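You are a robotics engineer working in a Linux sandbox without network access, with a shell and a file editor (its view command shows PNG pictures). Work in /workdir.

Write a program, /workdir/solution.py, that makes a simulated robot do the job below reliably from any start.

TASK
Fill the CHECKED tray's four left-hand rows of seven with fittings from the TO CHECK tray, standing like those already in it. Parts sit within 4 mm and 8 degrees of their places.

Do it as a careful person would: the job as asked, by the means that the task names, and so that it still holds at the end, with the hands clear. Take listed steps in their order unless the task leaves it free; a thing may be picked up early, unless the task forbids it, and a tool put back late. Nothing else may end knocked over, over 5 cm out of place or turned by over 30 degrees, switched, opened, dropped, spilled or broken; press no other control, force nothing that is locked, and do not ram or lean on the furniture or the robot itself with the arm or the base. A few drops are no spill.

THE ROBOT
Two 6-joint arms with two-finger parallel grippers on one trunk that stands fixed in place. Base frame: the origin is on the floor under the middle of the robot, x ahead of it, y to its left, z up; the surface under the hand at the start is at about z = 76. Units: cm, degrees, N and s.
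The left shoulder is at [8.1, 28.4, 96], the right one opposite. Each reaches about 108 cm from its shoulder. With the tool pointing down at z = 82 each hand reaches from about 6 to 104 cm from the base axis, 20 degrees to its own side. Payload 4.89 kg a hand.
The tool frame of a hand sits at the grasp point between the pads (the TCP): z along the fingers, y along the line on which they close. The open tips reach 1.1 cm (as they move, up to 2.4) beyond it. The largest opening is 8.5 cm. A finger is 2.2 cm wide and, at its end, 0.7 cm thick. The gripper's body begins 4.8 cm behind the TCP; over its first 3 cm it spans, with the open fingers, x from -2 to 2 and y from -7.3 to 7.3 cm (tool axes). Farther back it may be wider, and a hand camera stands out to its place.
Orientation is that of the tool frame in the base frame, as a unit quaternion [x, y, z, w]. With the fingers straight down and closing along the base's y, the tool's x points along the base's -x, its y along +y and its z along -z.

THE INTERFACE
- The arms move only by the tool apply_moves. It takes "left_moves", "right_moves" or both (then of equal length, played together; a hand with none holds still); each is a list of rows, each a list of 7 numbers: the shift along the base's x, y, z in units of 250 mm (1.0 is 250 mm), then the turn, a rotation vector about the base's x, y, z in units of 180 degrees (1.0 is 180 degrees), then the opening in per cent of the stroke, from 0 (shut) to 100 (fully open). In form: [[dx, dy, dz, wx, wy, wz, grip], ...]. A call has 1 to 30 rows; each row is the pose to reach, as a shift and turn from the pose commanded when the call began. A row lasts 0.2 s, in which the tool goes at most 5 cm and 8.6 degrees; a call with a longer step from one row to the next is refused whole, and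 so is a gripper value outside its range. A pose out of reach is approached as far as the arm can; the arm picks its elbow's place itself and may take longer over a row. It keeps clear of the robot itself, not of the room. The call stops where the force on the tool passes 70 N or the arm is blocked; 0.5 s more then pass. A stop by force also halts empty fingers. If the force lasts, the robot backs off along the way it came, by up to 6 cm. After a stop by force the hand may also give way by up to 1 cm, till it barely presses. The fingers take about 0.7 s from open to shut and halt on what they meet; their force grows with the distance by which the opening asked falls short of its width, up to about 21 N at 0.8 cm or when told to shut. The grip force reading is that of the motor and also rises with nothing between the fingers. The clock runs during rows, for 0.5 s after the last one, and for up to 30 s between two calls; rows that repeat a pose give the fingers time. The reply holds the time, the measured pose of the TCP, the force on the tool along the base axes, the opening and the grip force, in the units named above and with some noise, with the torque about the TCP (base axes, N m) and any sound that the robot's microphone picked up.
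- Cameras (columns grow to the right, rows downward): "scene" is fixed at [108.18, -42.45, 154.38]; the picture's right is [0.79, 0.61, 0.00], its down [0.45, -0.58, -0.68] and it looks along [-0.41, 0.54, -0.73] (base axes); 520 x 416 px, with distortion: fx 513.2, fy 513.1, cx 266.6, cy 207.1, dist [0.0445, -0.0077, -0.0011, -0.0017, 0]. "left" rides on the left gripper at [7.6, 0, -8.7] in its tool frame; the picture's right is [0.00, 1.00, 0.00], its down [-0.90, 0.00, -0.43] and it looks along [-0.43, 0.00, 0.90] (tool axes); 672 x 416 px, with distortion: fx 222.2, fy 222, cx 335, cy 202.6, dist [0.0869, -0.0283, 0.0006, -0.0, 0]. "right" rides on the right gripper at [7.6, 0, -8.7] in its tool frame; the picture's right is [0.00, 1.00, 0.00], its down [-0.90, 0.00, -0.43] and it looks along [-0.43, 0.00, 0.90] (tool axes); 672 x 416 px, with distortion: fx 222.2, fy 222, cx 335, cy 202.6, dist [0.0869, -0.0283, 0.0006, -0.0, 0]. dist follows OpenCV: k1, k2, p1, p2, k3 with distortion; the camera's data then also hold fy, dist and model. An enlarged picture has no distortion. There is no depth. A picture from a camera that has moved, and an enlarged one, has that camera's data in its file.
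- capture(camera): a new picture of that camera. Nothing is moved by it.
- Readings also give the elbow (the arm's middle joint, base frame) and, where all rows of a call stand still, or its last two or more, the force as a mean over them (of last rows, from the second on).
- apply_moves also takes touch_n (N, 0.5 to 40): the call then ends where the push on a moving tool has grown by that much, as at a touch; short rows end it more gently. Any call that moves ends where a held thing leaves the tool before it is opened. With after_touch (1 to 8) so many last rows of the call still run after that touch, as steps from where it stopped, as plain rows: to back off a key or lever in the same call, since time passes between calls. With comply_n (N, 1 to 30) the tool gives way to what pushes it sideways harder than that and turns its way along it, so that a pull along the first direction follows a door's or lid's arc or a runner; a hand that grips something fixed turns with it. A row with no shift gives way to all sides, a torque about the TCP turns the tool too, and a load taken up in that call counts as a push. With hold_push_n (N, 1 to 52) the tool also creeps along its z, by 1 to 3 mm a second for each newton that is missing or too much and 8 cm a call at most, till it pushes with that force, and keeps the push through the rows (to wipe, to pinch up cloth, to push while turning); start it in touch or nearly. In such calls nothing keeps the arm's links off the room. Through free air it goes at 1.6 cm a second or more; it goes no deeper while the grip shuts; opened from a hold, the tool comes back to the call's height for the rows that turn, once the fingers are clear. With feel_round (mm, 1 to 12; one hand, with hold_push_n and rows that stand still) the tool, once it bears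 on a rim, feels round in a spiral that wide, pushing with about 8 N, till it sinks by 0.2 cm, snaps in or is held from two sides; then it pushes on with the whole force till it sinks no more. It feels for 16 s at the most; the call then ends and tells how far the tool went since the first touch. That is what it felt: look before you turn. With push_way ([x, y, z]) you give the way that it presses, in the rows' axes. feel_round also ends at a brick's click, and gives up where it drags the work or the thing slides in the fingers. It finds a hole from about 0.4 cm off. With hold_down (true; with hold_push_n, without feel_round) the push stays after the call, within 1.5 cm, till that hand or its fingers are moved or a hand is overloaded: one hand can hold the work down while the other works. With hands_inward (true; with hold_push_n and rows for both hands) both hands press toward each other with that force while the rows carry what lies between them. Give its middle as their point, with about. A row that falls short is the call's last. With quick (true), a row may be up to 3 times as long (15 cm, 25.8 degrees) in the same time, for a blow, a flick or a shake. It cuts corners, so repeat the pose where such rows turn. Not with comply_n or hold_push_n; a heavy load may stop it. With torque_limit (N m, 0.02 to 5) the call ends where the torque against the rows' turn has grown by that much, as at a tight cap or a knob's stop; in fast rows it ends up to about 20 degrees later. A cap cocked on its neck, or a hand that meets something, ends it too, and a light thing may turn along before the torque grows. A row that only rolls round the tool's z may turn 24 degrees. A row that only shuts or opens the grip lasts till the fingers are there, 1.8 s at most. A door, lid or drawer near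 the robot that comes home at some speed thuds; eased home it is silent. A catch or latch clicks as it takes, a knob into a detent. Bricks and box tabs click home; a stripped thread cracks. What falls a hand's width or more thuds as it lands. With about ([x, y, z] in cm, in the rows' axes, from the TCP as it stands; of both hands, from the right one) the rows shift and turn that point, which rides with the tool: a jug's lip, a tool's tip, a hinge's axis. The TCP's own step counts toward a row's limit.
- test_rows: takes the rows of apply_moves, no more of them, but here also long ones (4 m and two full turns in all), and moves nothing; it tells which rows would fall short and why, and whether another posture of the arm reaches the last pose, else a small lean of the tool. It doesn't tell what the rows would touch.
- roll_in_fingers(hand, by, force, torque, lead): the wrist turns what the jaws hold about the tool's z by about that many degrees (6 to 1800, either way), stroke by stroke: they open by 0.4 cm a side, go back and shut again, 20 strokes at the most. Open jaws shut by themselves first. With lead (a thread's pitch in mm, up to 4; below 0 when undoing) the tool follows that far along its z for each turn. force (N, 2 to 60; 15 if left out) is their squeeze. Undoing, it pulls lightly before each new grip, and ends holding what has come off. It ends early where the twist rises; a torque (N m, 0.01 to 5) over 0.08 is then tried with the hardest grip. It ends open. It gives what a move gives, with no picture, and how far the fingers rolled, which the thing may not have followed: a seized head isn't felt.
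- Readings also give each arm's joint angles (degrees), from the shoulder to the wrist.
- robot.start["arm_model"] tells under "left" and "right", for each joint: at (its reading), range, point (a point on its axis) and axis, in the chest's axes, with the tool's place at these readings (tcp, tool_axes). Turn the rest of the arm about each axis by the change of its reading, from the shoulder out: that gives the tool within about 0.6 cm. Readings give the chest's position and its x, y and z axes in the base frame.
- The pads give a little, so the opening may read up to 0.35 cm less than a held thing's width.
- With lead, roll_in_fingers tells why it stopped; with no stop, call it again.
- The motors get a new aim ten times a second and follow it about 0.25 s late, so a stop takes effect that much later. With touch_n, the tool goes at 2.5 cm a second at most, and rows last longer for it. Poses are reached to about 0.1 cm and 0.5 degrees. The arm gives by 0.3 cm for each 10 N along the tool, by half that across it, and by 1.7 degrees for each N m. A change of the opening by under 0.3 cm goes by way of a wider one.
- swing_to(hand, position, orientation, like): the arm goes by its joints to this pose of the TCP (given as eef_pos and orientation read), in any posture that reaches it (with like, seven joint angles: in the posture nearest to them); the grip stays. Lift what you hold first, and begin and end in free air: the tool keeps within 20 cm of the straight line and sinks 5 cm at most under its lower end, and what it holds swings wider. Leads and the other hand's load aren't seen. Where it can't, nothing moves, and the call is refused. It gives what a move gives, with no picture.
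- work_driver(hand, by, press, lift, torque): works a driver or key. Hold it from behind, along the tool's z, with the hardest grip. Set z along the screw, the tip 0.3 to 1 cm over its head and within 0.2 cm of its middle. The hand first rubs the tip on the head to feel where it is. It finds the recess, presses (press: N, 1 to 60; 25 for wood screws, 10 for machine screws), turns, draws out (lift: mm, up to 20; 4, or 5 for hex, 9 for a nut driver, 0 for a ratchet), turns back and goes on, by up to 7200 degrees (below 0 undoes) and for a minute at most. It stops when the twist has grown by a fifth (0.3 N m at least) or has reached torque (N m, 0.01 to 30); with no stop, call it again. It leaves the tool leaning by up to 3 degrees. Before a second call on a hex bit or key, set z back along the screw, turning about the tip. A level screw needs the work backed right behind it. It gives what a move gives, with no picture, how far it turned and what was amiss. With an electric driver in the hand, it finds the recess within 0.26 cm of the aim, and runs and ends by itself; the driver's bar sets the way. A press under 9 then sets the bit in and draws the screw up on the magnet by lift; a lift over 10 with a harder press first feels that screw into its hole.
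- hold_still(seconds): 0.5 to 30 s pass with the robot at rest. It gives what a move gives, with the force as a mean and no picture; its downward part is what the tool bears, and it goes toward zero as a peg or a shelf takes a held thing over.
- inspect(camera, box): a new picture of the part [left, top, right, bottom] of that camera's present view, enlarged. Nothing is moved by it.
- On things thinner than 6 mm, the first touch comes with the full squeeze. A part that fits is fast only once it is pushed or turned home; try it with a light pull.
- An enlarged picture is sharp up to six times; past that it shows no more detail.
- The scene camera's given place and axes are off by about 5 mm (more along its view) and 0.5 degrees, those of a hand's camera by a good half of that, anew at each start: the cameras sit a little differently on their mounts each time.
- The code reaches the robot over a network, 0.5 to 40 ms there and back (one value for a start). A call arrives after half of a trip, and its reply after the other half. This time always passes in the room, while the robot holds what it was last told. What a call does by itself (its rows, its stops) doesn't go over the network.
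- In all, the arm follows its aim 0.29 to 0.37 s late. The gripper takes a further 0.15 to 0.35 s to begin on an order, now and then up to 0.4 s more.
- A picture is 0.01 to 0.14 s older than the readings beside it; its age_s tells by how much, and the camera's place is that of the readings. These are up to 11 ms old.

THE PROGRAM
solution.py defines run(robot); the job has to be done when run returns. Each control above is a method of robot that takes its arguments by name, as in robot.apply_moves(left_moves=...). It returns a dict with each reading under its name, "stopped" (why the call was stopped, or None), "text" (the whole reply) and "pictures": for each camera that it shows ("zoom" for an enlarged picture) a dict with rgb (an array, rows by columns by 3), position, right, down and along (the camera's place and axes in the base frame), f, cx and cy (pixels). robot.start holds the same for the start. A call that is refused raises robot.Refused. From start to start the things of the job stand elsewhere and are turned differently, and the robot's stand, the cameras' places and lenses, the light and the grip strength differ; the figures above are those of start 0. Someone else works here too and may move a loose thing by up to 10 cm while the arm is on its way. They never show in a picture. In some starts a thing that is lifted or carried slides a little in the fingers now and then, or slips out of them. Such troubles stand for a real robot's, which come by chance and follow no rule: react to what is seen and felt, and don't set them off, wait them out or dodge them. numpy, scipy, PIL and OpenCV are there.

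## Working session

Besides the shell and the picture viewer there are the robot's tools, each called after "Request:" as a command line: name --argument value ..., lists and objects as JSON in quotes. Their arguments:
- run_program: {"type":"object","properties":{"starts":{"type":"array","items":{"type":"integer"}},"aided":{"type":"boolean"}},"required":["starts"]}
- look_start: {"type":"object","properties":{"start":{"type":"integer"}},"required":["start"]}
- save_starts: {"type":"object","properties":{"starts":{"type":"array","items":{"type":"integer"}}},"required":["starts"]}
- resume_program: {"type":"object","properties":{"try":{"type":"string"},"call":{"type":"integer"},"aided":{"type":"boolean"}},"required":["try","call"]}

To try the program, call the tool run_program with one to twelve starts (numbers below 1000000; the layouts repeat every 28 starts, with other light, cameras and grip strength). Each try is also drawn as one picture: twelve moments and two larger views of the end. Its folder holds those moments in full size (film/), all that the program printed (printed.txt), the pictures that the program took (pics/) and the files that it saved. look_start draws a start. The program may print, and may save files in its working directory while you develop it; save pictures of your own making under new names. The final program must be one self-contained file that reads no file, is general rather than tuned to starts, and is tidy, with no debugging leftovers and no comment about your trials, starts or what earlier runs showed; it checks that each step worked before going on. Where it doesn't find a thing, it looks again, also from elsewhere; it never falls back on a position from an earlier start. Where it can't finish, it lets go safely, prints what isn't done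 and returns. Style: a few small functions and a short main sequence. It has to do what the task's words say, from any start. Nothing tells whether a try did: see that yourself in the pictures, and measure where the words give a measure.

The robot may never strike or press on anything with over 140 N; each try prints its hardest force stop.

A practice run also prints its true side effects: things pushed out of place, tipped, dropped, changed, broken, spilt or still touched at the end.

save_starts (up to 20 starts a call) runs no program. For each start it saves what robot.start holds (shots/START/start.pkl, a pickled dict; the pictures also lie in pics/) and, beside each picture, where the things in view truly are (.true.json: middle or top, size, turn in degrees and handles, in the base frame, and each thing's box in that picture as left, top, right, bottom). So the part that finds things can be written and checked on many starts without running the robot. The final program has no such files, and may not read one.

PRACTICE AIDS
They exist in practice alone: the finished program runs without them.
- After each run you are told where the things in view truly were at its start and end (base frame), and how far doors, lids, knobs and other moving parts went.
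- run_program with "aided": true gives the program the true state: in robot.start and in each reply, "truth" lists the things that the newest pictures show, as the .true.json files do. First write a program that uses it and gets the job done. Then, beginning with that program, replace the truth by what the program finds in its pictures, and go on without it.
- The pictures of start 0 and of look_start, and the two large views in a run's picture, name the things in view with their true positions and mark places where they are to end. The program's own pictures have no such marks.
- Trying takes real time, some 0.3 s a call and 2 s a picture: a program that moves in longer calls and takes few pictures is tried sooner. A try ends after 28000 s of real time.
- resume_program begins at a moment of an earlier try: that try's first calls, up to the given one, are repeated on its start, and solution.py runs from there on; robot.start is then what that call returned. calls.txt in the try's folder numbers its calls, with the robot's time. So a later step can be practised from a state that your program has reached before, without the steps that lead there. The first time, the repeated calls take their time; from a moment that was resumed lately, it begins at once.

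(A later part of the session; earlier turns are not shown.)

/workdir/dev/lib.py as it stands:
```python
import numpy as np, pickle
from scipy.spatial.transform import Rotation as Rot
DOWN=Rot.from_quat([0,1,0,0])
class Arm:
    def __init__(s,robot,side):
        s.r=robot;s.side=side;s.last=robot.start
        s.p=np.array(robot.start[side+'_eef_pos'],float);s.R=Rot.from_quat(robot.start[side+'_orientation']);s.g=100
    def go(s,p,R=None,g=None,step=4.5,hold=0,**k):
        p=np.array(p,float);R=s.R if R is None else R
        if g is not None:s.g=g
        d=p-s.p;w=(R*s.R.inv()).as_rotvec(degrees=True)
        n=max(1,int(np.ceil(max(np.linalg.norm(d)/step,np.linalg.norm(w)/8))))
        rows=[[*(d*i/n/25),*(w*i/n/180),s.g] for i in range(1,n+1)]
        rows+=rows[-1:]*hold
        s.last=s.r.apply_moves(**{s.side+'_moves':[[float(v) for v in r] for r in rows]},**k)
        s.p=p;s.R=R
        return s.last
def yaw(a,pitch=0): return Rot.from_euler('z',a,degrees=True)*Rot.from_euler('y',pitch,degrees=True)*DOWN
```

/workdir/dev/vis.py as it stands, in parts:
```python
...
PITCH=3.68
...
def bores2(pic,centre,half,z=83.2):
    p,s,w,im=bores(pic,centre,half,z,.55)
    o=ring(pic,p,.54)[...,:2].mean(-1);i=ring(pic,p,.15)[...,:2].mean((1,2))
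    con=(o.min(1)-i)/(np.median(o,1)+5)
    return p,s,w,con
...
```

Request:
run_program --starts '[0]'

```text
start 0: the program ran to its end; ended at 37 s after 41 calls; force stops 0; side effects: none; picture: runs/005_start0/film.png
truly, at the start (base frame, cm): brass fitting middle [98.0, 2.2, 80.7], turned 86.0 degrees; brass fitting middle [98.1, -1.5, 80.7], turned 35.0 degrees; brass fitting middle [98.1, -5.1, 80.7], turned 79.0 degrees; brass fitting middle [94.3, -5.2, 80.7], turned -77.0 degrees; brass fitting middle [76.0, 2.2, 80.7], turned -26.0 degrees; brass fitting middle [79.6, 2.3, 80.7], turned -150.0 degrees; brass fitting middle [83.3, 2.2, 80.7], turned 160.0 degrees; brass fitting middle [87.0, 2.3, 80.7], turned -28.0 degrees; brass fitting middle [90.7, 2.2, 80.7], turned -31.0 degrees; brass fitting middle [94.4, 2.2, 80.7], turned 144.0 degrees; brass fitting middle [75.9, -1.4, 80.7], turned -139.0 degrees; brass fitting middle [79.7, -1.4, 80.7], turned 159.0 degrees; brass fitting middle [83.3, -1.4, 80.7], turned -142.0 degrees; brass fitting middle [87.0, -1.5, 80.7], turned -85.0 degrees; brass fitting middle [90.6, -1.5, 80.7], turned 143.0 degrees; brass fitting middle [94.3, -1.5, 80.7], turned 144.0 degrees
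truly, at the end (base frame, cm): brass fitting middle [98.0, 2.2, 80.7], turned 86.0 degrees; brass fitting middle [98.1, -1.5, 80.7], turned 35.0 degrees; brass fitting middle [98.1, -5.1, 80.7], turned 79.0 degrees; brass fitting middle [94.3, -5.2, 80.7], turned -77.0 degrees; brass fitting middle [76.0, 2.2, 80.7], turned -26.0 degrees; brass fitting middle [79.6, 2.3, 80.7], turned -150.0 degrees; brass fitting middle [83.3, 2.2, 80.7], turned 160.0 degrees; brass fitting middle [87.0, 2.3, 80.7], turned -28.0 degrees; brass fitting middle [90.7, 2.2, 80.7], turned -31.0 degrees; brass fitting middle [94.4, 2.2, 80.7], turned 144.0 degrees; brass fitting middle [75.9, -1.4, 80.7], turned -139.0 degrees; brass fitting middle [79.7, -1.4, 80.7], turned 159.0 degrees; brass fitting middle [83.3, -1.4, 80.7], turned -142.0 degrees; brass fitting middle [87.0, -1.5, 80.7], turned -85.0 degrees; brass fitting middle [90.6, -1.5, 80.7], turned 143.0 degrees; brass fitting middle [94.3, -1.5, 80.7], turned 144.0 degrees
  7.6 [-0.35 -0.41 -0.19] [ 0.11 -0.11  0.  ] [27.9, 65.6, 0.0, 1.2, 67.0, 90.0, 28.0] None []
go 9.9 [-0.35 -0.31 -0.05] [-0.3  -0.16  0.03] [25.3, 56.9, 0.0, 26.2, 82.3, 80.4, 85.2] None []
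    10.9 [-0.34 -0.3  -0.05] [-0.36 -0.26  0.02] [25.3, 56.8, 0.0, 26.3, 82.3, 80.4, 85.1] None []
    11.9 [-0.34 -0.3  -0.05] [-0.36 -0.26  0.02] [25.3, 56.8, 0.0, 26.3, 82.3, 80.4, 85.1] None []
    12.9 [-0.34 -0.3  -0.05] [-0.36 -0.26  0.02] [25.3, 56.8, 0.0, 26.3, 82.3, 80.4, 85.1] None []
go 15.6 [-0.32 -0.33  0.02] [-0.13  0.24  0.03] [28.2, 42.2, 0.0, 72.2, 142.3, 79.2, 160.6] None []
    16.6 [-0.33 -0.32 -0.01] [-0.23  0.19  0.01] [28.2, 42.2, 0.0, 72.2, 142.2, 79.2, 160.5] None []
    17.6 [-0.33 -0.32  0.  ] [-0.1   0.1   0.17] [28.2, 42.2, 0.0, 72.2, 142.2, 79.2, 160.5] None []
    18.6 [-0.33 -0.32 -0.01] [-0.1   0.1   0.17] [28.2, 42.2, 0.0, 72.2, 142.2, 79.2, 160.5] None []
go 20.3 [-0.31 -0.58 -0.23] [-0.15  0.11 -0.11] [28.1, 46.8, 0.0, 75.6, 150.3, 79.2, 160.6] None []
    21.3 [-0.31 -0.58 -0.22] [-0.15  0.11 -0.11] [28.1, 46.8, 0.0, 75.6, 150.3, 79.2, 160.6] None []
    22.3 [-0.31 -0.58 -0.23] [-0.15  0.11 -0.11] [28.1, 46.8, 0.0, 75.6, 150.3, 79.2, 160.6] None []
    23.3 [-0.31 -0.58 -0.23] [-0.15  0.11 -0.11] [28.1, 46.8, 0.0, 75.6, 150.3, 79.2, 160.6] None []
go 25.0 [-0.28 -0.49 -0.33] [-0.12 -0.1  -0.04] [13.3, 45.7, 0.0, 78.1, 151.9, 79.3, 160.4] None []
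    26.0 [-0.3  -0.46 -0.36] [-0.3  -0.15 -0.2 ] [13.4, 45.7, 0.0, 78.1, 152.0, 79.4, 160.5] None []
    27.0 [-0.3  -0.45 -0.36] [-0.3  -0.15 -0.2 ] [13.4, 45.7, 0.0, 78.1, 152.0, 79.4, 160.4] None []
    28.0 [-0.3  -0.46 -0.36] [-0.3  -0.15 -0.2 ] [13.4, 45.7, 0.0, 78.1, 152.0, 79.4, 160.4] None []
go 29.5 [-0.02 -0.54  0.02] [-0.12  0.46  0.16] [9.1, 63.9, 0.0, 41.3, 133.1, 79.8, 161.7] None []
    30.5 [ 0.   -0.55  0.01] [-0.06  0.24  0.14] [9.1, 63.9, 0.0, 41.5, 133.5, 79.8, 161.8] None []
    31.5 [ 0.   -0.55  0.01] [-0.06  0.24  0.14] [9.1, 63.9, 0.0, 41.5, 133.5, 79.8, 161.8] None []
    32.5 [ 0.   -0.55  0.01] [-0.06  0.24  0.14] [9.1, 63.9, 0.0, 41.5, 133.5, 79.8, 161.8] None []
go 34.2 [-0.66 -0.24 -0.01] [ 0.09 -0.02 -0.32] [11.2, 31.9, 0.0, 81.9, 142.0, 78.8, 160.2] None []
    35.2 [-0.64 -0.24  0.04] [ 0.09 -0.02 -0.32] [11.2, 31.9, 0.0, 81.7, 141.6, 78.8, 160.1] None []
    36.2 [-0.64 -0.24  0.04] [ 0.09 -0.02 -0.32] [11.2, 31.9, 0.0, 81.7, 141.6, 78.8, 160.1] None []
    37.2 [-0.64 -0.24  0.04] [ 0.09 -0.02 -0.32] [11.2, 31.9, 0.0, 81.7, 141.6, 78.8, 160.1] None []
```

```bash
cd /workdir; head -5 runs/005_start0/printed.txt; python3 - <<'E'
import pickle,cv2,numpy as np
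o=pickle.load(open('runs/005_start0/out.pkl','rb'))
P=[p['rgb'] for p in o]
cv2.imwrite('view/a.png',np.vstack([np.hstack([P[2],P[5]]),np.hstack([P[8],P[10]])])[...,::-1])
E
```

```text
go 4.6 [-0.35 -0.39 -0.18] [ 0.11 -0.23  0.  ] [28.0, 65.6, 0.0, 1.3, 67.1, 90.0, 28.0] None ['right hand out of reach, approached as far as the arm can: row 8 (row 8: joint 3 at its end (1 is at the shoulder); short by 0.5 cm and 0.0 degrees)']
    5.6 [-0.35 -0.41 -0.2 ] [ 0.11 -0.11  0.  ] [27.9, 65.6, 0.0, 1.2, 67.0, 90.0, 28.0] None []
    6.6 [-0.35 -0.41 -0.19] [ 0.11 -0.11  0.  ] [27.9, 65.6, 0.0, 1.2, 67.0, 90.0, 28.0] None []
    7.6 [-0.35 -0.41 -0.19] [ 0.11 -0.11  0.  ] [27.9, 65.6, 0.0, 1.2, 67.0, 90.0, 28.0] None []
go 9.9 [-0.35 -0.31 -0.05] [-0.3  -0.16  0.03] [25.3, 56.9, 0.0, 26.2, 82.3, 80.4, 85.2] None []
```

View /workdir/view/a.png

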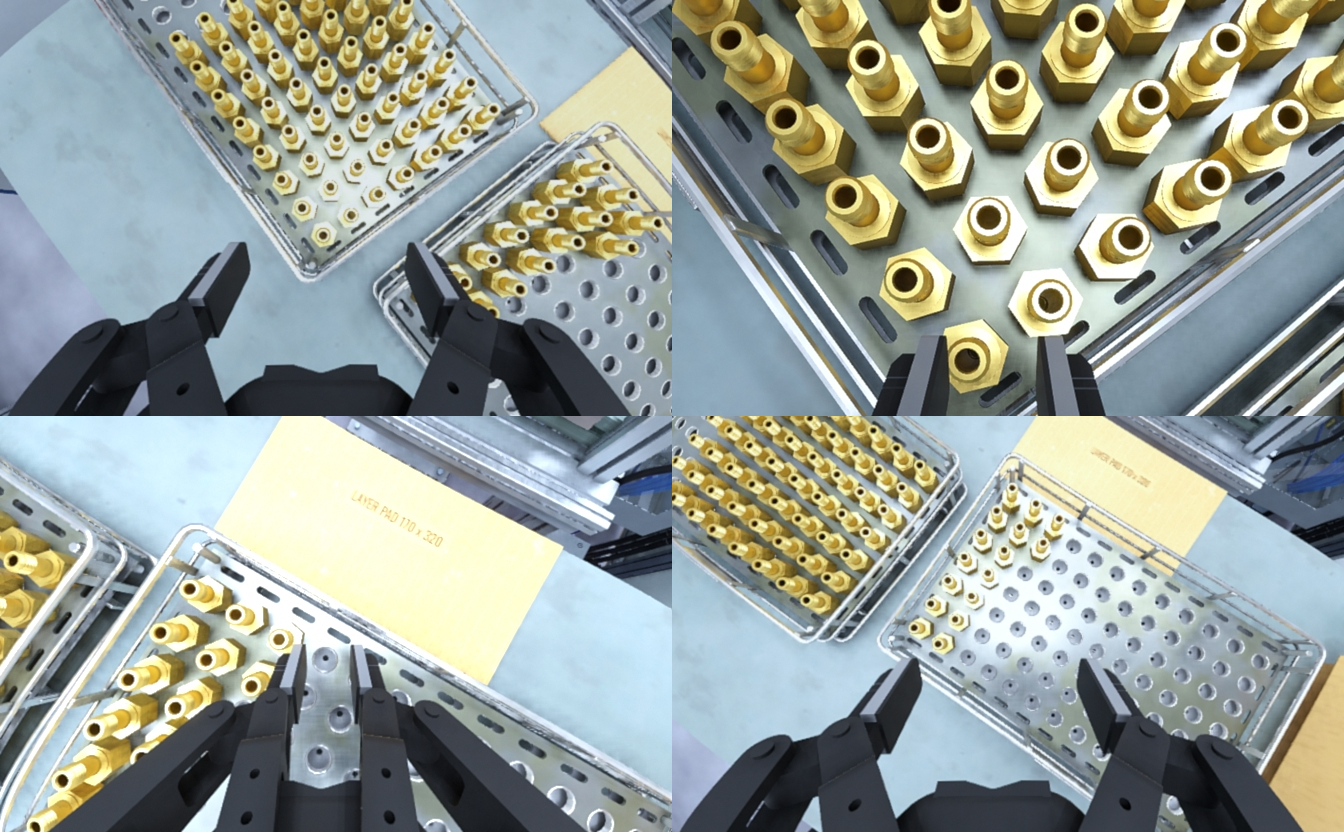

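```bash
cd /workdir; cat > dev/t3.py <<'E'
import sys;sys.path.insert(0,'dev')
from vis import *
import pickle,json
from scipy.spatial.transform import Rotation as Rot
from scipy.optimize import least_squares
o=pickle.load(open('runs/005_start0/out.pkl','rb'))
T=np.array([t['centre'] for t in json.load(open(f'shots/0/pics/000_scene.true.json'))['things']])
obs=[]
trays=[(71.4+14.4j,np.radians(-2.5)),(76+2.2j,0)]
for n,pic in enumerate(o):
    p,sc,w,con=bores2(pic,pic['position'][:2]+[3,3],24)
    ob=np.hypot(*(p-pic['position'])[:,:2].T)/(pic['position'][2]-83.2)
    g=(w>.08)&(con>.15)&(sc>.65)&(ob<.8);p=p[g]
    A=np.array([pic['right'],pic['down'],pic['along']]).T
    for q in p:
        t=int(q[1]<7);c,a=trays[t]
        u=(q[0]+1j*q[1]-c)*np.exp(-1j*a)/PITCH
        if abs(u-np.round(u))*PITCH<.9: obs.append((n,t,np.round(u),A,pic['position'],A.T@(q-pic['position'])))
N,Tt,K,A,C,D=[np.array(x) for x in zip(*obs)]
def pts(x):
    c=C+A@x[:3];d=np.einsum('nij,nj->ni',A,Rot.from_rotvec(x[3:6]).apply(D))
    P=c+d*((x[6]-c[:,2])/d[:,2])[:,None];return P[:,0]+1j*P[:,1]
def res(x,sel):
    t=x[8:].reshape(2,3)[Tt]
    e=pts(x)-(t[:,0]+1j*t[:,1]+K*x[7]*np.exp(1j*t[:,2]))
    return np.r_[e.real[sel],e.imag[sel]]
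np.set_printoptions(precision=3,suppress=True,linewidth=200)
for use in (range(12),[0,1,2,4,9],[0,1,2],[1,2,4,6,8,9],[3,5,7,10]):
    sel=np.isin(N,list(use))
    r=least_squares(res,[0]*6+[83.2,3.68,71.4,14.4,-.04,76,2.2,0],args=(sel,),loss='soft_l1',f_scale=.1)
    x=r.x;print(list(use),x[:3],np.degrees(x[3:6]),x[6:],r.fun.std())
    if len(use)==12:
        t=x[8:].reshape(2,3)[Tt];e=pts(x)-(t[:,0]+1j*t[:,1]+K*x[7]*np.exp(1j*t[:,2]))
        P=pts(x)
        for n in range(11):
            s=(N==n)&(Tt==1)
            dd=[ (lambda d:d[np.argmin(abs(d))])(q-(T[:,0]+1j*T[:,1])) for q in P[s]]
            print('  ',n,(N==n).sum(),np.round(e[N==n].mean(),3),np.round(e[N==n].std(),3),len(dd),np.round(np.mean(dd),3) if dd else '',np.round(np.std(dd),3) if dd else '')
E
python3 dev/t3.py
```

```text
[0, 1, 2, 3, 4, 5, 6, 7, 8, 9, 10, 11] [ 0.333 -0.199 -0.058] [-0.206  0.379 -0.202] [83.122  3.681 71.475 14.706 -0.047 75.902  2.216 -0.002] 0.03272018946612616
   0 32 (0.012-0.004j) 0.044 8 (-0.048-0.073j) 0.041
   1 37 (-0.011+0.012j) 0.043 7 (-0.075-0.047j) 0.03
   2 31 (-0.008+0.016j) 0.042 2 (-0.072-0.04j) 0.033
   3 29 -0.019j 0.044 1 (0.036+0.059j) 0.0
   4 16 (0.008+0.007j) 0.041 0  
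   5 14 (0.014-0.021j) 0.043 0  
   6 12 (0.002+0.012j) 0.043 12 (-0.048-0.02j) 0.038
   7 9 (-0.012-0.013j) 0.035 9 (-0.043-0.047j) 0.039
   8 7 (-0.001+0.008j) 0.043 7 (-0.051-0.019j) 0.033
   9 4 (-0.004-0.006j) 0.037 4 (-0.07-0.048j) 0.039
   10 17 (0.009+0.019j) 0.043 16 (-0.044-0.017j) 0.041
[0, 1, 2, 4, 9] [ 0.334 -0.207 -0.059] [-0.197  0.387 -0.108] [83.088  3.685 71.481 14.736 -0.049 75.876  2.191 -0.   ] 0.030120913900958578
[0, 1, 2] [ 0.453 -0.263 -0.007] [-0.224  0.17   0.235] [83.     3.686 71.509 14.797 -0.056 75.826  2.205 -0.006] 0.029015191315633283
[1, 2, 4, 6, 8, 9] [ 0.275 -0.163 -0.285] [-0.201  0.387 -0.245] [83.348  3.68  71.402 14.714 -0.046 75.826  2.23  -0.002] 0.030099183836838114
[3, 5, 7, 10] [1.738 1.392 7.696] [-0.255  0.484  0.971] [75.38   3.661 71.906 13.052 -0.067 76.107  0.612 -0.024] 0.028020273529406354
```

```bash
cd /workdir; cat dev/lib.py > solution.py; cat >> solution.py <<'E'
def run(robot):
    L=Arm(robot,'left');a=Arm(robot,'right');out=[]
    def rep(r,t='',p=None):
        e=np.array(r['right_eef_pos'])-(a.p if p is None else p);w=(Rot.from_quat(r['right_orientation'])*a.R.inv()).as_rotvec(degrees=True)
        print(t,r['clock'],e.round(2),w.round(2),r['right_force'],r['right_gripper_width'],r['right_grasp_force'],r['stopped'],[l for l in r['text'].split('\n') if 'reach' in l])
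    def az(p): return np.degrees(np.arctan2(p[1]+42,p[0]-6))+10
    def work(p,lean=30): return yaw(az(p)-180,lean)
    def tcp(p,z):
        u=np.radians(az(p));return np.array([p[0]-.85*np.cos(u),p[1]-.85*np.sin(u),z+2.585])
    def fine(p,R,n=3,**k):
        r=a.go(p,R,hold=1,**k);rep(r,'go',p)
        for i in range(n):
            r=a.go(a.p+p-r['right_eef_pos'],R);rep(r,'  fix',p)
    def zoom(c,box): out.append(robot.inspect(camera=c,box=box)['pictures']['zoom'])
    L.go([55,40,105],yaw(0));L.go([58,36,98],Rot.from_euler('x',-80,degrees=True)*yaw(90));print(L.last['left_eef_pos'],L.last['left_orientation'])
    a.go([65,-5,100],yaw(-60,10))
    s=[71.5,14.73];R=work(s)
    a.go(tcp(s,90),R,g=28)
    fine(tcp(s,84),R);zoom('right',[224,170,448,309])
    fine(tcp(s,81.7),R,1);zoom('right',[224,170,448,309])
    rep(a.go(a.p,g=0),'shut');zoom('right',[224,170,448,309])
    rep(a.go(a.p+[0,0,3]),'lift');zoom('right',[224,170,448,309])
    rep(robot.hold_still(seconds=1))
    rep(a.go(tcp([58,20],103),yaw(-180,30)),'show')
    out.append(robot.capture(camera='left')['pictures']['left'])
    zoom('left',[260,20,420,160])
    d=[90.65,-5.17];R=work(d)
    a.go(tcp(d,92),R)
    fine(tcp(d,83.5),R);zoom('right',[224,170,448,309])
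    r=a.go(a.p-[0,0,2.3],step=.4,touch_n=5);print(r['text']);rep(r,'in',tcp(d,81.7))
    zoom('right',[224,170,448,309])
    rep(a.go(a.p,g=28,hold=3),'open',tcp(d,81.7));zoom('right',[224,170,448,309])
    rep(a.go(a.p+[0,0,5]),'up');zoom('right',[224,170,448,309])
    pickle.dump(out,open('out.pkl','wb'))
E
```

```text
(no output)
```

Request:
run_program --starts '[0]'

```text
start 0: the program ran to its end; ended at 32 s after 32 calls; force stops 1, the hardest at 97 N; side effects: none; picture: runs/006_start0/film.png
truly, at the start (base frame, cm): brass fitting middle [98.0, 2.2, 80.7], turned 86.0 degrees; brass fitting middle [98.1, -1.5, 80.7], turned 35.0 degrees; brass fitting middle [98.1, -5.1, 80.7], turned 79.0 degrees; brass fitting middle [94.3, -5.2, 80.7], turned -77.0 degrees; brass fitting middle [76.0, 2.2, 80.7], turned -26.0 degrees; brass fitting middle [79.6, 2.3, 80.7], turned -150.0 degrees; brass fitting middle [83.3, 2.2, 80.7], turned 160.0 degrees; brass fitting middle [87.0, 2.3, 80.7], turned -28.0 degrees; brass fitting middle [90.7, 2.2, 80.7], turned -31.0 degrees; brass fitting middle [94.4, 2.2, 80.7], turned 144.0 degrees; brass fitting middle [75.9, -1.4, 80.7], turned -139.0 degrees; brass fitting middle [79.7, -1.4, 80.7], turned 159.0 degrees; brass fitting middle [83.3, -1.4, 80.7], turned -142.0 degrees; brass fitting middle [87.0, -1.5, 80.7], turned -85.0 degrees; brass fitting middle [90.6, -1.5, 80.7], turned 143.0 degrees; brass fitting middle [94.3, -1.5, 80.7], turned 144.0 degrees
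truly, at the end (base frame, cm): brass fitting middle [98.4, 2.3, 80.7], turned 86.0 degrees; brass fitting middle [98.6, -1.3, 80.7], turned 33.0 degrees; brass fitting middle [99.5, -5.2, 81.1], turned 147.0 degrees; brass fitting middle [97.1, -11.3, 80.7], turned -154.0 degrees; brass fitting middle [76.3, 2.3, 80.7], turned -26.0 degrees; brass fitting middle [80.0, 2.3, 80.7], turned -150.0 degrees; brass fitting middle [83.6, 2.3, 80.7], turned 160.0 degrees; brass fitting middle [87.4, 2.3, 80.7], turned -28.0 degrees; brass fitting middle [92.7, 0.0, 81.0], turned 108.0 degrees; brass fitting middle [94.6, 2.6, 80.8], turned 131.0 degrees; brass fitting middle [76.3, -1.4, 80.7], turned -139.0 degrees; brass fitting middle [80.0, -1.3, 80.7], turned 159.0 degrees; brass fitting middle [83.6, -1.3, 80.7], turned -142.0 degrees; brass fitting middle [87.2, -1.4, 80.7], turned -85.0 degrees; brass fitting middle [93.8, -3.4, 80.7], turned -88.0 degrees; brass fitting middle [95.8, -1.0, 81.1], turned 157.0 degrees
1 ] [-1.1, -0.5, -0.3] 2.41 0.2 None []
  fix 11.9 [-0.05  0.05  0.02] [-0.03 -0.06  0.1 ] [0.3, -0.2, 0.0] 2.41 0.1 None []
  fix 12.8 [0.08 0.06 0.04] [-0.03 -0.06  0.1 ] [-0.4, 0.2, -0.4] 2.41 0.0 None []
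  fix 13.6 [-0.05 -0.03  0.05] [-0.03 -0.06  0.1 ] [0.1, 0.7, 0.2] 2.41 0.1 None []
go 14.7 [ 0.06 -0.18 -0.06] [-0.03 -0.06  0.1 ] [0.3, 0.3, 0.9] 2.41 0.0 None []
  fix 15.5 [-0.08  0.12  0.03] [-0.03 -0.06  0.1 ] [0.0, -0.3, -0.1] 2.41 0.1 None []
shut 16.8 [-0.03 -0.06 -0.03] [-0.03 -0.06  0.1 ] [-0.2, -0.6, -0.8] 1.57 20.4 None []
lift 17.7 [ 0.04  0.09 -0.15] [-0.08  0.04  0.11] [-0.4, -0.1, -2.4] 1.57 20.6 None []
 19.2 [ 0.07  0.06 -0.1 ] [-0.03 -0.06  0.1 ] [-0.1, -0.7, -0.4] 1.57 20.4 None []
show 20.4 [ 10.02  -3.75 -13.6 ] [-0.14 -0.18 38.4 ] [-0.2, 0.0, -2.2] 1.57 20.5 None ['right hand out of reach, approached as far as the arm can: row 2 (row 2: joint 6 at its end (1 is at the shoulder); short by 0.7 cm and 2.0 degrees)']
go 24.2 [10.12 -3.94 -4.08] [ 0.59 -1.66 39.16] [-3.6, 2.1, 6.9] 1.52 20.5 stopped in row 3 (right hand): the force on the tool passed its limit at 97 N (the readings are from after the stop); the commanded pose is now the measured one []
  fix 25.6 [ 0.07  0.27 -0.25] [ 0.35 -1.55 38.91] [-1.3, -0.1, -1.8] 1.52 21.1 None []
  fix 26.5 [ 0.06 -0.05 -0.05] [ 0.3  -1.48 39.08] [0.6, 0.7, -1.9] 1.52 21.4 None []
  fix 27.3 [ 0.01 -0.13 -0.  ] [ 0.32 -1.44 38.92] [0.2, 1.0, -1.8] 1.52 21.3 None []
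clock: 29.2
left_eef_pos: [58.03, 36.2, 98.07]
left_orientation: [0.543, -0.543, 0.453, 0.453]
left_force: [0.4, -0.5, 0.4]
left_torque: [-0.05, 0.0, 0.0]
left_gripper_width: 8.48
left_grasp_force: 0.0
left_joint angles: [-33.2, 25.3, 0.0, 99.7, 53.4, 34.6, 15.3]
left_elbow: [21.5, 51.38, 134.41]
right_eef_pos: [89.87, -5.88, 83.81]
right_orientation: [0.776, 0.571, 0.221, -0.152]
right_force: [0.2, 0.0, -0.4]
right_torque: [-0.02, 0.03, 0.0]
right_gripper_width: 1.52
right_grasp_force: 20.8
right_joint angles: [7.7, 59.7, 0.0, 53.6, 128.5, 62.5, 118.7]
right_elbow: [42.28, -36.33, 117.27]
right joints allow a turn about the tool's z of: [50.0, -290.0]
chest position: [0.02, 0.02, 95.99]
chest axes: [[1.0, 0.0, 0.0], [0.0, 1.0, 0.0], [0.0, 0.0, 1.0]]
stops so far: 1, the hardest at 97 N
in 29.2 [-0.07 -0.24 -0.47] [ 0.32 -1.44 38.92] [0.2, 0.0, -0.4] 1.52 20.8 None []
open 31.1 [-0.08 -0.24 -0.48] [ 0.32 -1.44 38.92] [0.2, 0.1, 0.0] 2.35 0.2 None []
up 32.1 [ 9.96 -3.93 -4.48] [ 0.32 -1.44 38.92] [1.1, 0.7, -0.7] 2.35 0.1 None []
```

```bash
cd /workdir; head -3 runs/006_start0/printed.txt; python3 - <<'E'
import pickle,cv2,numpy as np
o=pickle.load(open('runs/006_start0/out.pkl','rb'))
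P=[p['rgb'] for p in o]
cv2.imwrite('view/a.png',cv2.resize(np.vstack([np.hstack([P[0],P[1]]),np.hstack([P[3],P[-1]])])[...,::-1],None,fx=.75,fy=.75,interpolation=cv2.INTER_AREA))
E
```

```text
[58.05, 36.19, 98.09] [0.543, -0.542, 0.453, 0.454]
go 11.1 [ 0.04 -0.25 -0.18] [-0.03 -0.06  0.1 ] [-1.1, -0.5, -0.3] 2.41 0.2 None []
  fix 11.9 [-0.05  0.05  0.02] [-0.03 -0.06  0.1 ] [0.3, -0.2, 0.0] 2.41 0.1 None []
```

View /workdir/view/a.png

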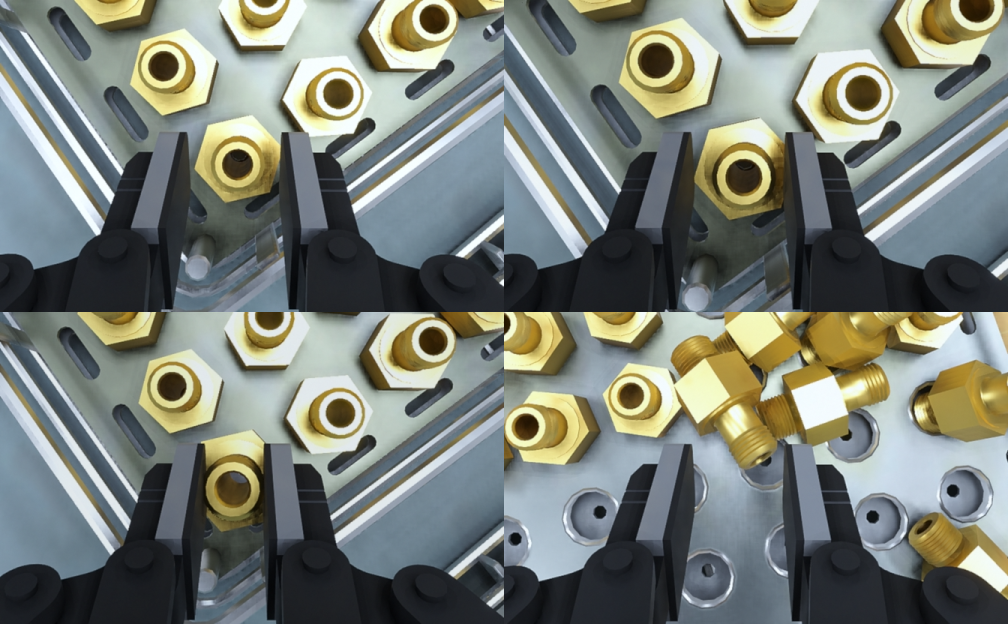

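```bash
cd /workdir; cat > dev/lib.py <<'E'
import numpy as np, pickle
from scipy.spatial.transform import Rotation as Rot
DOWN=Rot.from_quat([0,1,0,0])
class Arm:
    def __init__(s,robot,side):
        s.r=robot;s.side=side;s.g=100;s.read(robot.start)
    def read(s,r):
        s.last=r;s.p=np.array(r[s.side+'_eef_pos'],float);s.R=Rot.from_quat(r[s.side+'_orientation']);return r
    def go(s,p,R=None,g=None,step=4.5,hold=0,**k):
        p=np.array(p,float);R=s.R if R is None else R
        if g is not None:s.g=g
        d=p-s.p;w=(R*s.R.inv()).as_rotvec(degrees=True)
        n=max(1,int(np.ceil(max(np.linalg.norm(d)/step,np.linalg.norm(w)/8))))
        rows=[[*(d*i/n/25),*(w*i/n/180),s.g] for i in range(1,n+1)]
        rows+=rows[-1:]*hold
        return s.read(s.r.apply_moves(**{s.side+'_moves':[[float(v) for v in r] for r in rows]},**k))
def yaw(a,pitch=0): return Rot.from_euler('z',a,degrees=True)*Rot.from_euler('y',pitch,degrees=True)*DOWN
E
cat dev/lib.py > solution.py; cat >> solution.py <<'E'
def run(robot):
    L=Arm(robot,'left');a=Arm(robot,'right');out=[]
    def rep(r,t='',p=None):
        e=a.p-(a.p if p is None else p)
        print(t,r['clock'],e.round(2),r['right_force'],r['right_gripper_width'],r['stopped'] or '',[l for l in r['text'].split('\n') if 'reach' in l] or '')
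    def az(p): return np.degrees(np.arctan2(p[1]+42,p[0]-6))+10
    def work(p,lean=30): return yaw(az(p)-180,lean)
    def tcp(p,z):
        u=np.radians(az(p));return np.array([p[0]-.85*np.cos(u),p[1]-.85*np.sin(u),z+2.585])
    def fine(p,R,n=3,hold=1,**k):
        r=a.go(p,R,hold=hold,**k);rep(r,'go',p)
        for i in range(n):
            r=a.go(p,R,hold=hold);rep(r,'  fix',p)
    def zoom(c,box): out.append(robot.inspect(camera=c,box=box)['pictures']['zoom'])
    L.go([55,40,105],yaw(0));L.go([70,31,98],Rot.from_euler('x',-80,degrees=True)*yaw(90))
    a.go([65,-5,100],yaw(-60,10))
    s=[71.5,14.73];R=work(s)
    a.go(tcp(s,90),R,g=28)
    p=tcp(s,84);fine(p,R,3)
    for i in range(3): rep(a.go(a.p),'zero',p)
    fine(p,R,3,hold=4)
    p=tcp(s,81.7);fine(p,R,1)
    rep(a.go(a.p,g=0),'shut',p)
    rep(a.go(p+[0,0,3]),'lift')
    q=[70,14];rep(a.go(tcp(q,102),work(q)),'show')
    print(a.p,a.R.as_quat())
    zoom('left',[280,90,400,190])
    a.go([74,5,104.5],yaw(-130,30))
    L.go([62,12,108],Rot.from_euler('x',-70,degrees=True)*yaw(90)) if 0 else None
    for d in ([90.65,-5.17],):
        R=work(d)
        a.go(tcp(d,92),R)
        fine(tcp(d,83.5),R,1);zoom('right',[224,170,448,309])
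        r=a.go(a.p-[0,0,2.3],step=.4,touch_n=5);rep(r,'in',tcp(d,81.7))
        zoom('right',[224,170,448,309])
        rep(a.go(a.p,g=28,hold=3),'open',tcp(d,81.7))
        rep(a.go(a.p+[0,0,5]),'up');zoom('right',[224,170,448,309])
    pickle.dump(out,open('out.pkl','wb'))
E
```

```text
(no output)
```

Request:
run_program --starts '[0]'

```text
start 0: the program ran to its end; ended at 39 s after 31 calls; force stops 0; side effects: none; picture: runs/007_start0/film.png
truly, at the start (base frame, cm): brass fitting middle [98.0, 2.2, 80.7], turned 86.0 degrees; brass fitting middle [98.1, -1.5, 80.7], turned 35.0 degrees; brass fitting middle [98.1, -5.1, 80.7], turned 79.0 degrees; brass fitting middle [94.3, -5.2, 80.7], turned -77.0 degrees; brass fitting middle [76.0, 2.2, 80.7], turned -26.0 degrees; brass fitting middle [79.6, 2.3, 80.7], turned -150.0 degrees; brass fitting middle [83.3, 2.2, 80.7], turned 160.0 degrees; brass fitting middle [87.0, 2.3, 80.7], turned -28.0 degrees; brass fitting middle [90.7, 2.2, 80.7], turned -31.0 degrees; brass fitting middle [94.4, 2.2, 80.7], turned 144.0 degrees; brass fitting middle [75.9, -1.4, 80.7], turned -139.0 degrees; brass fitting middle [79.7, -1.4, 80.7], turned 159.0 degrees; brass fitting middle [83.3, -1.4, 80.7], turned -142.0 degrees; brass fitting middle [87.0, -1.5, 80.7], turned -85.0 degrees; brass fitting middle [90.6, -1.5, 80.7], turned 143.0 degrees; brass fitting middle [94.3, -1.5, 80.7], turned 144.0 degrees
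truly, at the end (base frame, cm): brass fitting middle [98.0, 2.2, 80.7], turned 86.0 degrees; brass fitting middle [98.1, -1.5, 80.7], turned 35.0 degrees; brass fitting middle [98.1, -5.1, 80.7], turned 79.0 degrees; brass fitting middle [94.3, -5.2, 80.7], turned -77.0 degrees; brass fitting middle [76.0, 2.2, 80.7], turned -26.0 degrees; brass fitting middle [79.6, 2.3, 80.7], turned -150.0 degrees; brass fitting middle [83.3, 2.2, 80.7], turned 160.0 degrees; brass fitting middle [87.0, 2.3, 80.7], turned -28.0 degrees; brass fitting middle [90.7, 2.2, 80.7], turned -31.0 degrees; brass fitting middle [94.4, 2.2, 80.7], turned 144.0 degrees; brass fitting middle [75.9, -1.4, 80.7], turned -139.0 degrees; brass fitting middle [79.7, -1.4, 80.7], turned 159.0 degrees; brass fitting middle [83.3, -1.4, 80.7], turned -142.0 degrees; brass fitting middle [87.0, -1.5, 80.7], turned -85.0 degrees; brass fitting middle [90.6, -1.5, 80.7], turned 143.0 degrees; brass fitting middle [94.3, -1.5, 80.7], turned 144.0 degrees
go 11.2 [ 0.02 -0.25 -0.12] [-1.1, -0.5, -0.3] 2.41  
  fix 12.2 [-0.04  0.04  0.09] [-0.4, 0.0, 0.9] 2.41  
  fix 13.3 [ 0.02  0.11 -0.  ] [-0.9, -0.6, -0.1] 2.41  
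  fix 14.3 [-0.01 -0.01  0.09] [0.9, 0.2, 0.1] 2.41  
zero 15.2 [-0.01 -0.01  0.09] [0.3, 0.3, 0.9] 2.41  
zero 16.0 [-0.01 -0.01  0.09] [0.1, -0.4, -0.1] 2.41  
zero 16.8 [-0.01 -0.01  0.09] [0.1, -0.1, -0.2] 2.41  
go 18.5 [0.02 0.13 0.01] [-1.0, 0.6, -0.3] 2.41  
  fix 20.1 [-0.   -0.01  0.02] [-0.4, 0.4, -0.1] 2.41  
  fix 21.8 [-0.01 -0.02  0.02] [0.1, -0.7, 0.4] 2.41  
  fix 23.4 [-0.01 -0.02  0.09] [-0.1, 0.4, 0.5] 2.41  
go 24.5 [ 0.17  0.01 -0.02] [0.9, -0.5, 0.4] 2.41  
  fix 25.5 [-0.1  -0.04 -0.02] [-0.1, 0.5, -0.1] 2.41  
shut 26.8 [-0.1  -0.03 -0.02] [-0.3, -0.9, -0.1] 1.57  
lift 27.6 [0. 0. 0.] [-0.2, 0.8, -1.1] 1.57  
show 29.0 [0. 0. 0.] [-0.3, -0.3, -1.4] 1.57  
[ 69.69  13.26 104.42] [ 0.87203968  0.41501888  0.23401065 -0.1120051 ]
go 33.3 [-0.28  0.17  0.26] [0.5, -0.9, -1.1] 1.57  
  fix 34.4 [ 0.05 -0.01 -0.17] [0.0, 0.8, 0.1] 1.57  
in 35.7 [ 0.23 -0.06  1.15] [0.6, -0.2, 0.7] 1.57 stopped in row 4 (right hand): the force on the tool changed by as much as was asked; the commanded pose now lies on the row's line, as far along as the tool got 
open 37.6 [ 0.22 -0.07  1.15] [0.0, 0.1, 0.2] 2.42  
up 38.7 [0. 0. 0.] [-0.6, 0.3, -0.2] 2.42
```

```bash
cd /workdir; python3 - <<'E'
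import pickle,cv2,numpy as np
o=pickle.load(open('runs/007_start0/out.pkl','rb'))
P=[p['rgb'] for p in o]
print({k:v for k,v in o[0].items() if k!='rgb'})
cv2.imwrite('view/a.png',np.vstack([np.hstack([P[0],P[1]]),np.hstack([P[2],P[3]])])[...,::-1])
E
```

```text
{'position': array([ 70.19,  38.52, 107.13]), 'right': array([-1.    ,  0.0013,  0.0026]), 'down': array([-0.0014,  0.5819, -0.8133]), 'along': array([-0.0026, -0.8133, -0.5819]), 'f': 942.5, 'cx': 315.0, 'cy': 468.9, 'age_s': 0.043}
```

View /workdir/view/a.png

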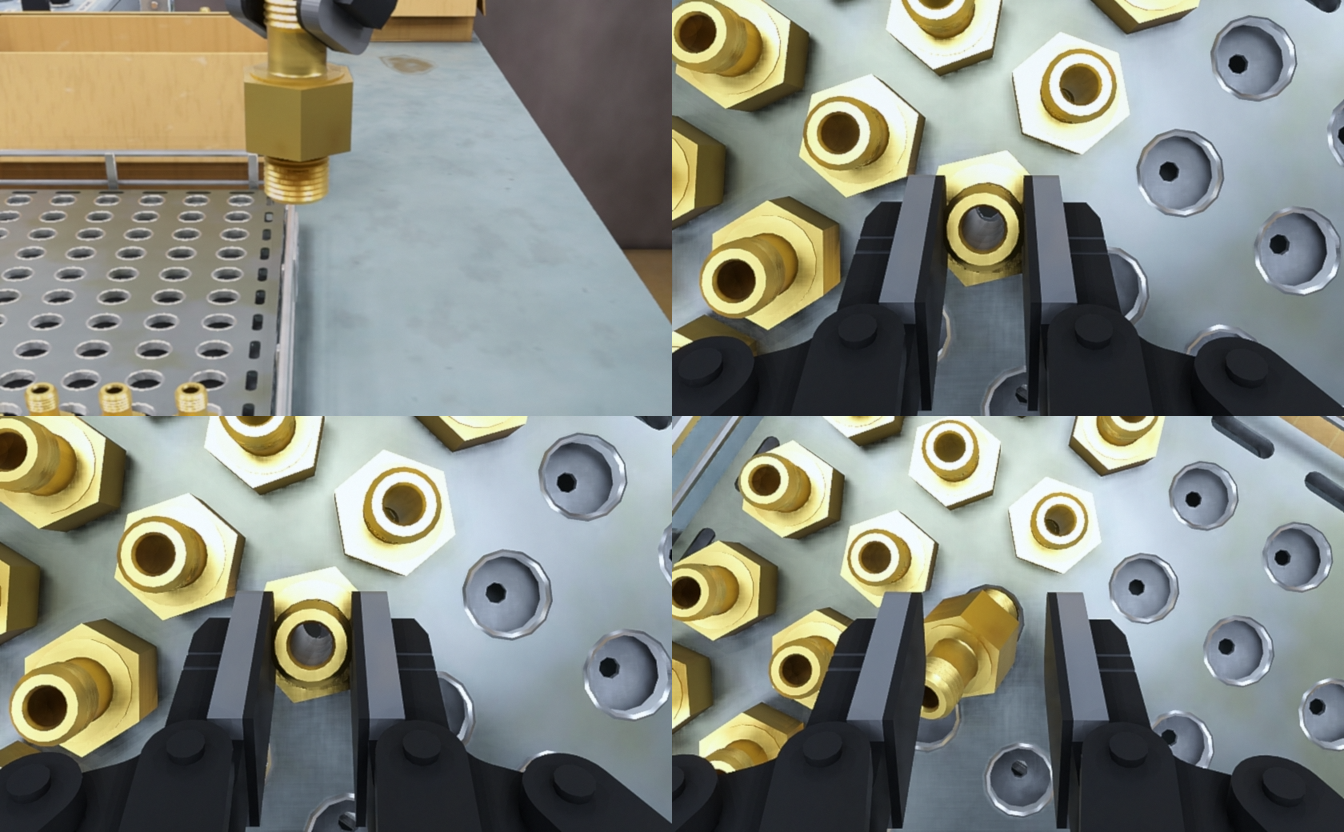

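```bash
cd /workdir; cat dev/lib.py > solution.py; cat >> solution.py <<'E'
def run(robot):
    L=Arm(robot,'left');a=Arm(robot,'right');out=[]
    def az(p): return np.degrees(np.arctan2(p[1]+42,p[0]-6))+10
    def work(p,lean=30): return yaw(az(p)-180,lean)
    L.go([45,50,110],yaw(0))
    a.go([65,-5,102],yaw(-60,10))
    rng=np.random.default_rng(0)
    for s in ([90,-5],[72,10]):
        a.go([*s,97],work(s));cmd=a.p.copy()
        def step(d,tag,n=1,hold=0,**k):
            d=np.array(d,float);rows=[[*map(float,d*i/n/25),0,0,0,100] for i in range(1,n+1)];rows+=rows[-1:]*hold
            p0=a.p;r=a.read(robot.apply_moves(right_moves=rows,**k));cmd[:]+=d
            out.append((tag,d,a.p-p0,a.p-cmd,a.R.as_quat(),r['clock']))
        for i in range(8): step([0,0,-.5],'down')
        step([0,0,0],'zero',hold=4)
        for i in range(4): step([0,0,1],'up')
        for i in range(3): step([0,0,-1],'touchdown',n=3,touch_n=5)
        for i in range(6): step([.05,0,0],'x+')
        for i in range(6): step([-.05,0,0],'x-')
        for i in range(6): step([0,.05,0],'y+')
        for i in range(6): step([0,-.05,0],'y-')
        for i in range(12): step(rng.normal(0,.1,3),'rnd')
    pickle.dump(out,open('out.pkl','wb'))
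E
```

```text
(no output)
```

Request:
run_program --starts '[0]'

```text
start 0: the program ran to its end; ended at 101 s after 108 calls; force stops 0; side effects: none; picture: runs/008_start0/film.png
truly, at the start (base frame, cm): brass fitting middle [98.0, 2.2, 80.7], turned 86.0 degrees; brass fitting middle [98.1, -1.5, 80.7], turned 35.0 degrees; brass fitting middle [98.1, -5.1, 80.7], turned 79.0 degrees; brass fitting middle [94.3, -5.2, 80.7], turned -77.0 degrees; brass fitting middle [76.0, 2.2, 80.7], turned -26.0 degrees; brass fitting middle [79.6, 2.3, 80.7], turned -150.0 degrees; brass fitting middle [83.3, 2.2, 80.7], turned 160.0 degrees; brass fitting middle [87.0, 2.3, 80.7], turned -28.0 degrees; brass fitting middle [90.7, 2.2, 80.7], turned -31.0 degrees; brass fitting middle [94.4, 2.2, 80.7], turned 144.0 degrees; brass fitting middle [75.9, -1.4, 80.7], turned -139.0 degrees; brass fitting middle [79.7, -1.4, 80.7], turned 159.0 degrees; brass fitting middle [83.3, -1.4, 80.7], turned -142.0 degrees; brass fitting middle [87.0, -1.5, 80.7], turned -85.0 degrees; brass fitting middle [90.6, -1.5, 80.7], turned 143.0 degrees; brass fitting middle [94.3, -1.5, 80.7], turned 144.0 degrees
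truly, at the end (base frame, cm): brass fitting middle [98.0, 2.2, 80.7], turned 86.0 degrees; brass fitting middle [98.1, -1.5, 80.7], turned 35.0 degrees; brass fitting middle [98.1, -5.1, 80.7], turned 79.0 degrees; brass fitting middle [94.3, -5.2, 80.7], turned -77.0 degrees; brass fitting middle [76.0, 2.2, 80.7], turned -26.0 degrees; brass fitting middle [79.6, 2.3, 80.7], turned -150.0 degrees; brass fitting middle [83.3, 2.2, 80.7], turned 160.0 degrees; brass fitting middle [87.0, 2.3, 80.7], turned -28.0 degrees; brass fitting middle [90.7, 2.2, 80.7], turned -31.0 degrees; brass fitting middle [94.4, 2.2, 80.7], turned 144.0 degrees; brass fitting middle [75.9, -1.4, 80.7], turned -139.0 degrees; brass fitting middle [79.7, -1.4, 80.7], turned 159.0 degrees; brass fitting middle [83.3, -1.4, 80.7], turned -142.0 degrees; brass fitting middle [87.0, -1.5, 80.7], turned -85.0 degrees; brass fitting middle [90.6, -1.5, 80.7], turned 143.0 degrees; brass fitting middle [94.3, -1.5, 80.7], turned 144.0 degrees
```

```bash
cd /workdir; python3 - <<'E'
import pickle,numpy as np,glob
o=pickle.load(open(sorted(glob.glob('runs/*/out.pkl'))[-1],'rb'))
h=len(o)//2
f=lambda v:' '.join('%3d'%round(x*100) for x in v)
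for a,b in zip(o[:h],o[h:]): print(a[0][:5].ljust(5),f(a[1]) if a[0]=='rnd' else '','|',f(a[3]),'||',f(b[1]) if a[0]=='rnd' else '','|',f(b[3]))
E
```

```text
down   |   2   1   1 ||  |  -2 -12   2
down   |   0 -14   4 ||  |  14 -14   1
down   |  -9 -18  -1 ||  |   3 -21  -6
down   |  -7 -17   6 ||  |  -1 -10 -19
down   |  -7 -16   5 ||  |  -3 -11 -18
down   |  -5 -16   5 ||  |  -2 -10  -8
down   |  -7 -15   5 ||  |  -1 -12 -19
down   |  -6 -17   2 ||  |   4 -18 -23
zero   |  -6 -17   3 ||  |   5 -19 -22
up     | -15 -15   8 ||  |  13 -10 -18
up     |  -5  -9   9 ||  |  14 -11 -20
up     |  -3  -8  20 ||  |  14 -10 -16
up     |   0 -18  12 ||  |   5 -17 -32
touch  | -10 -24   3 ||  |   3  -9 -33
touch  | -15 -15   2 ||  |   2  -9 -26
touch  | -14 -15   0 ||  |   4  -8 -23
x+     | -18 -16   0 ||  |  -1  -7 -24
x+     | -24 -17  11 ||  |   4   0 -24
x+     | -22 -22   9 ||  |  -1   0 -24
x+     | -20 -17  12 ||  |  -3 -11 -24
x+     | -24 -18  12 ||  |  -7 -11 -24
x+     | -15 -20  12 ||  |   1 -10 -25
x-     | -17 -27   9 ||  |  -1  -5 -12
x-     | -12 -27   9 ||  |   4  -5 -12
x-     | -15 -15   3 ||  |   9  -5 -12
x-     | -16 -23   1 ||  |   7  -9 -13
x-     | -11 -22   2 ||  |   7  -1 -11
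x-     | -13 -16   7 ||  |   2  -7 -21
y+     | -18 -15   9 ||  |   2 -12 -20
y+     | -12 -12  10 ||  |   4  -5 -22
y+     | -17  -8   0 ||  |   5 -11 -20
y+     | -16 -15   3 ||  |  -2  -7 -21
y+     | -16 -20   3 ||  |  -5  -6 -21
y+     | -21 -18   2 ||  |  -6   2 -19
y-     | -17 -21   2 ||  |  -7   8 -19
y-     | -10 -22   2 ||  |  -7  -1 -20
y-     | -10 -16   2 ||  |   0  -5 -20
y-     | -10 -12   2 ||  |   0   0 -20
y-     |  -4 -18  11 ||  |  -2  -5 -26
y-     | -11 -26   6 ||  |  -3   2 -27
rnd     1  -1   6 | -12 -25  -1 ||  -7  -1   8 |  -6  -4 -17
rnd     1  -5   4 | -13 -19  -4 ||  15 -13  15 |   0  -4 -23
rnd    13   9  -7 | -15 -20   6 ||  13   8   3 |  -4  -3 -20
rnd   -13  -6   0 | -12 -21   6 ||  -3  15  20 |   0  -7 -17
rnd   -23  -2 -12 | -10 -21   6 ||  18  13   4 |   6  -7 -18
rnd    -7  -5  -3 | -12 -25   8 || -12   0   7 |  10 -13 -15
rnd     4  10  -1 | -16 -19  11 || -13   4   4 |   8 -17 -12
rnd    14  -7   4 | -13 -14   6 ||   7 -12  -7 |   8 -11 -13
rnd     9   1  -7 | -10 -17   8 ||  -4 -12  17 |   6  -7 -10
rnd    -9  -5   2 |  -2 -11   4 ||  -5   3  -3 |  10  -8 -17
rnd   -10  -2  -2 | -15 -11   4 ||  16  13   6 |  10  -9 -13
rnd     5   2   4 | -12  -9   4 || -22   1   7 |  15  -9 -16
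```

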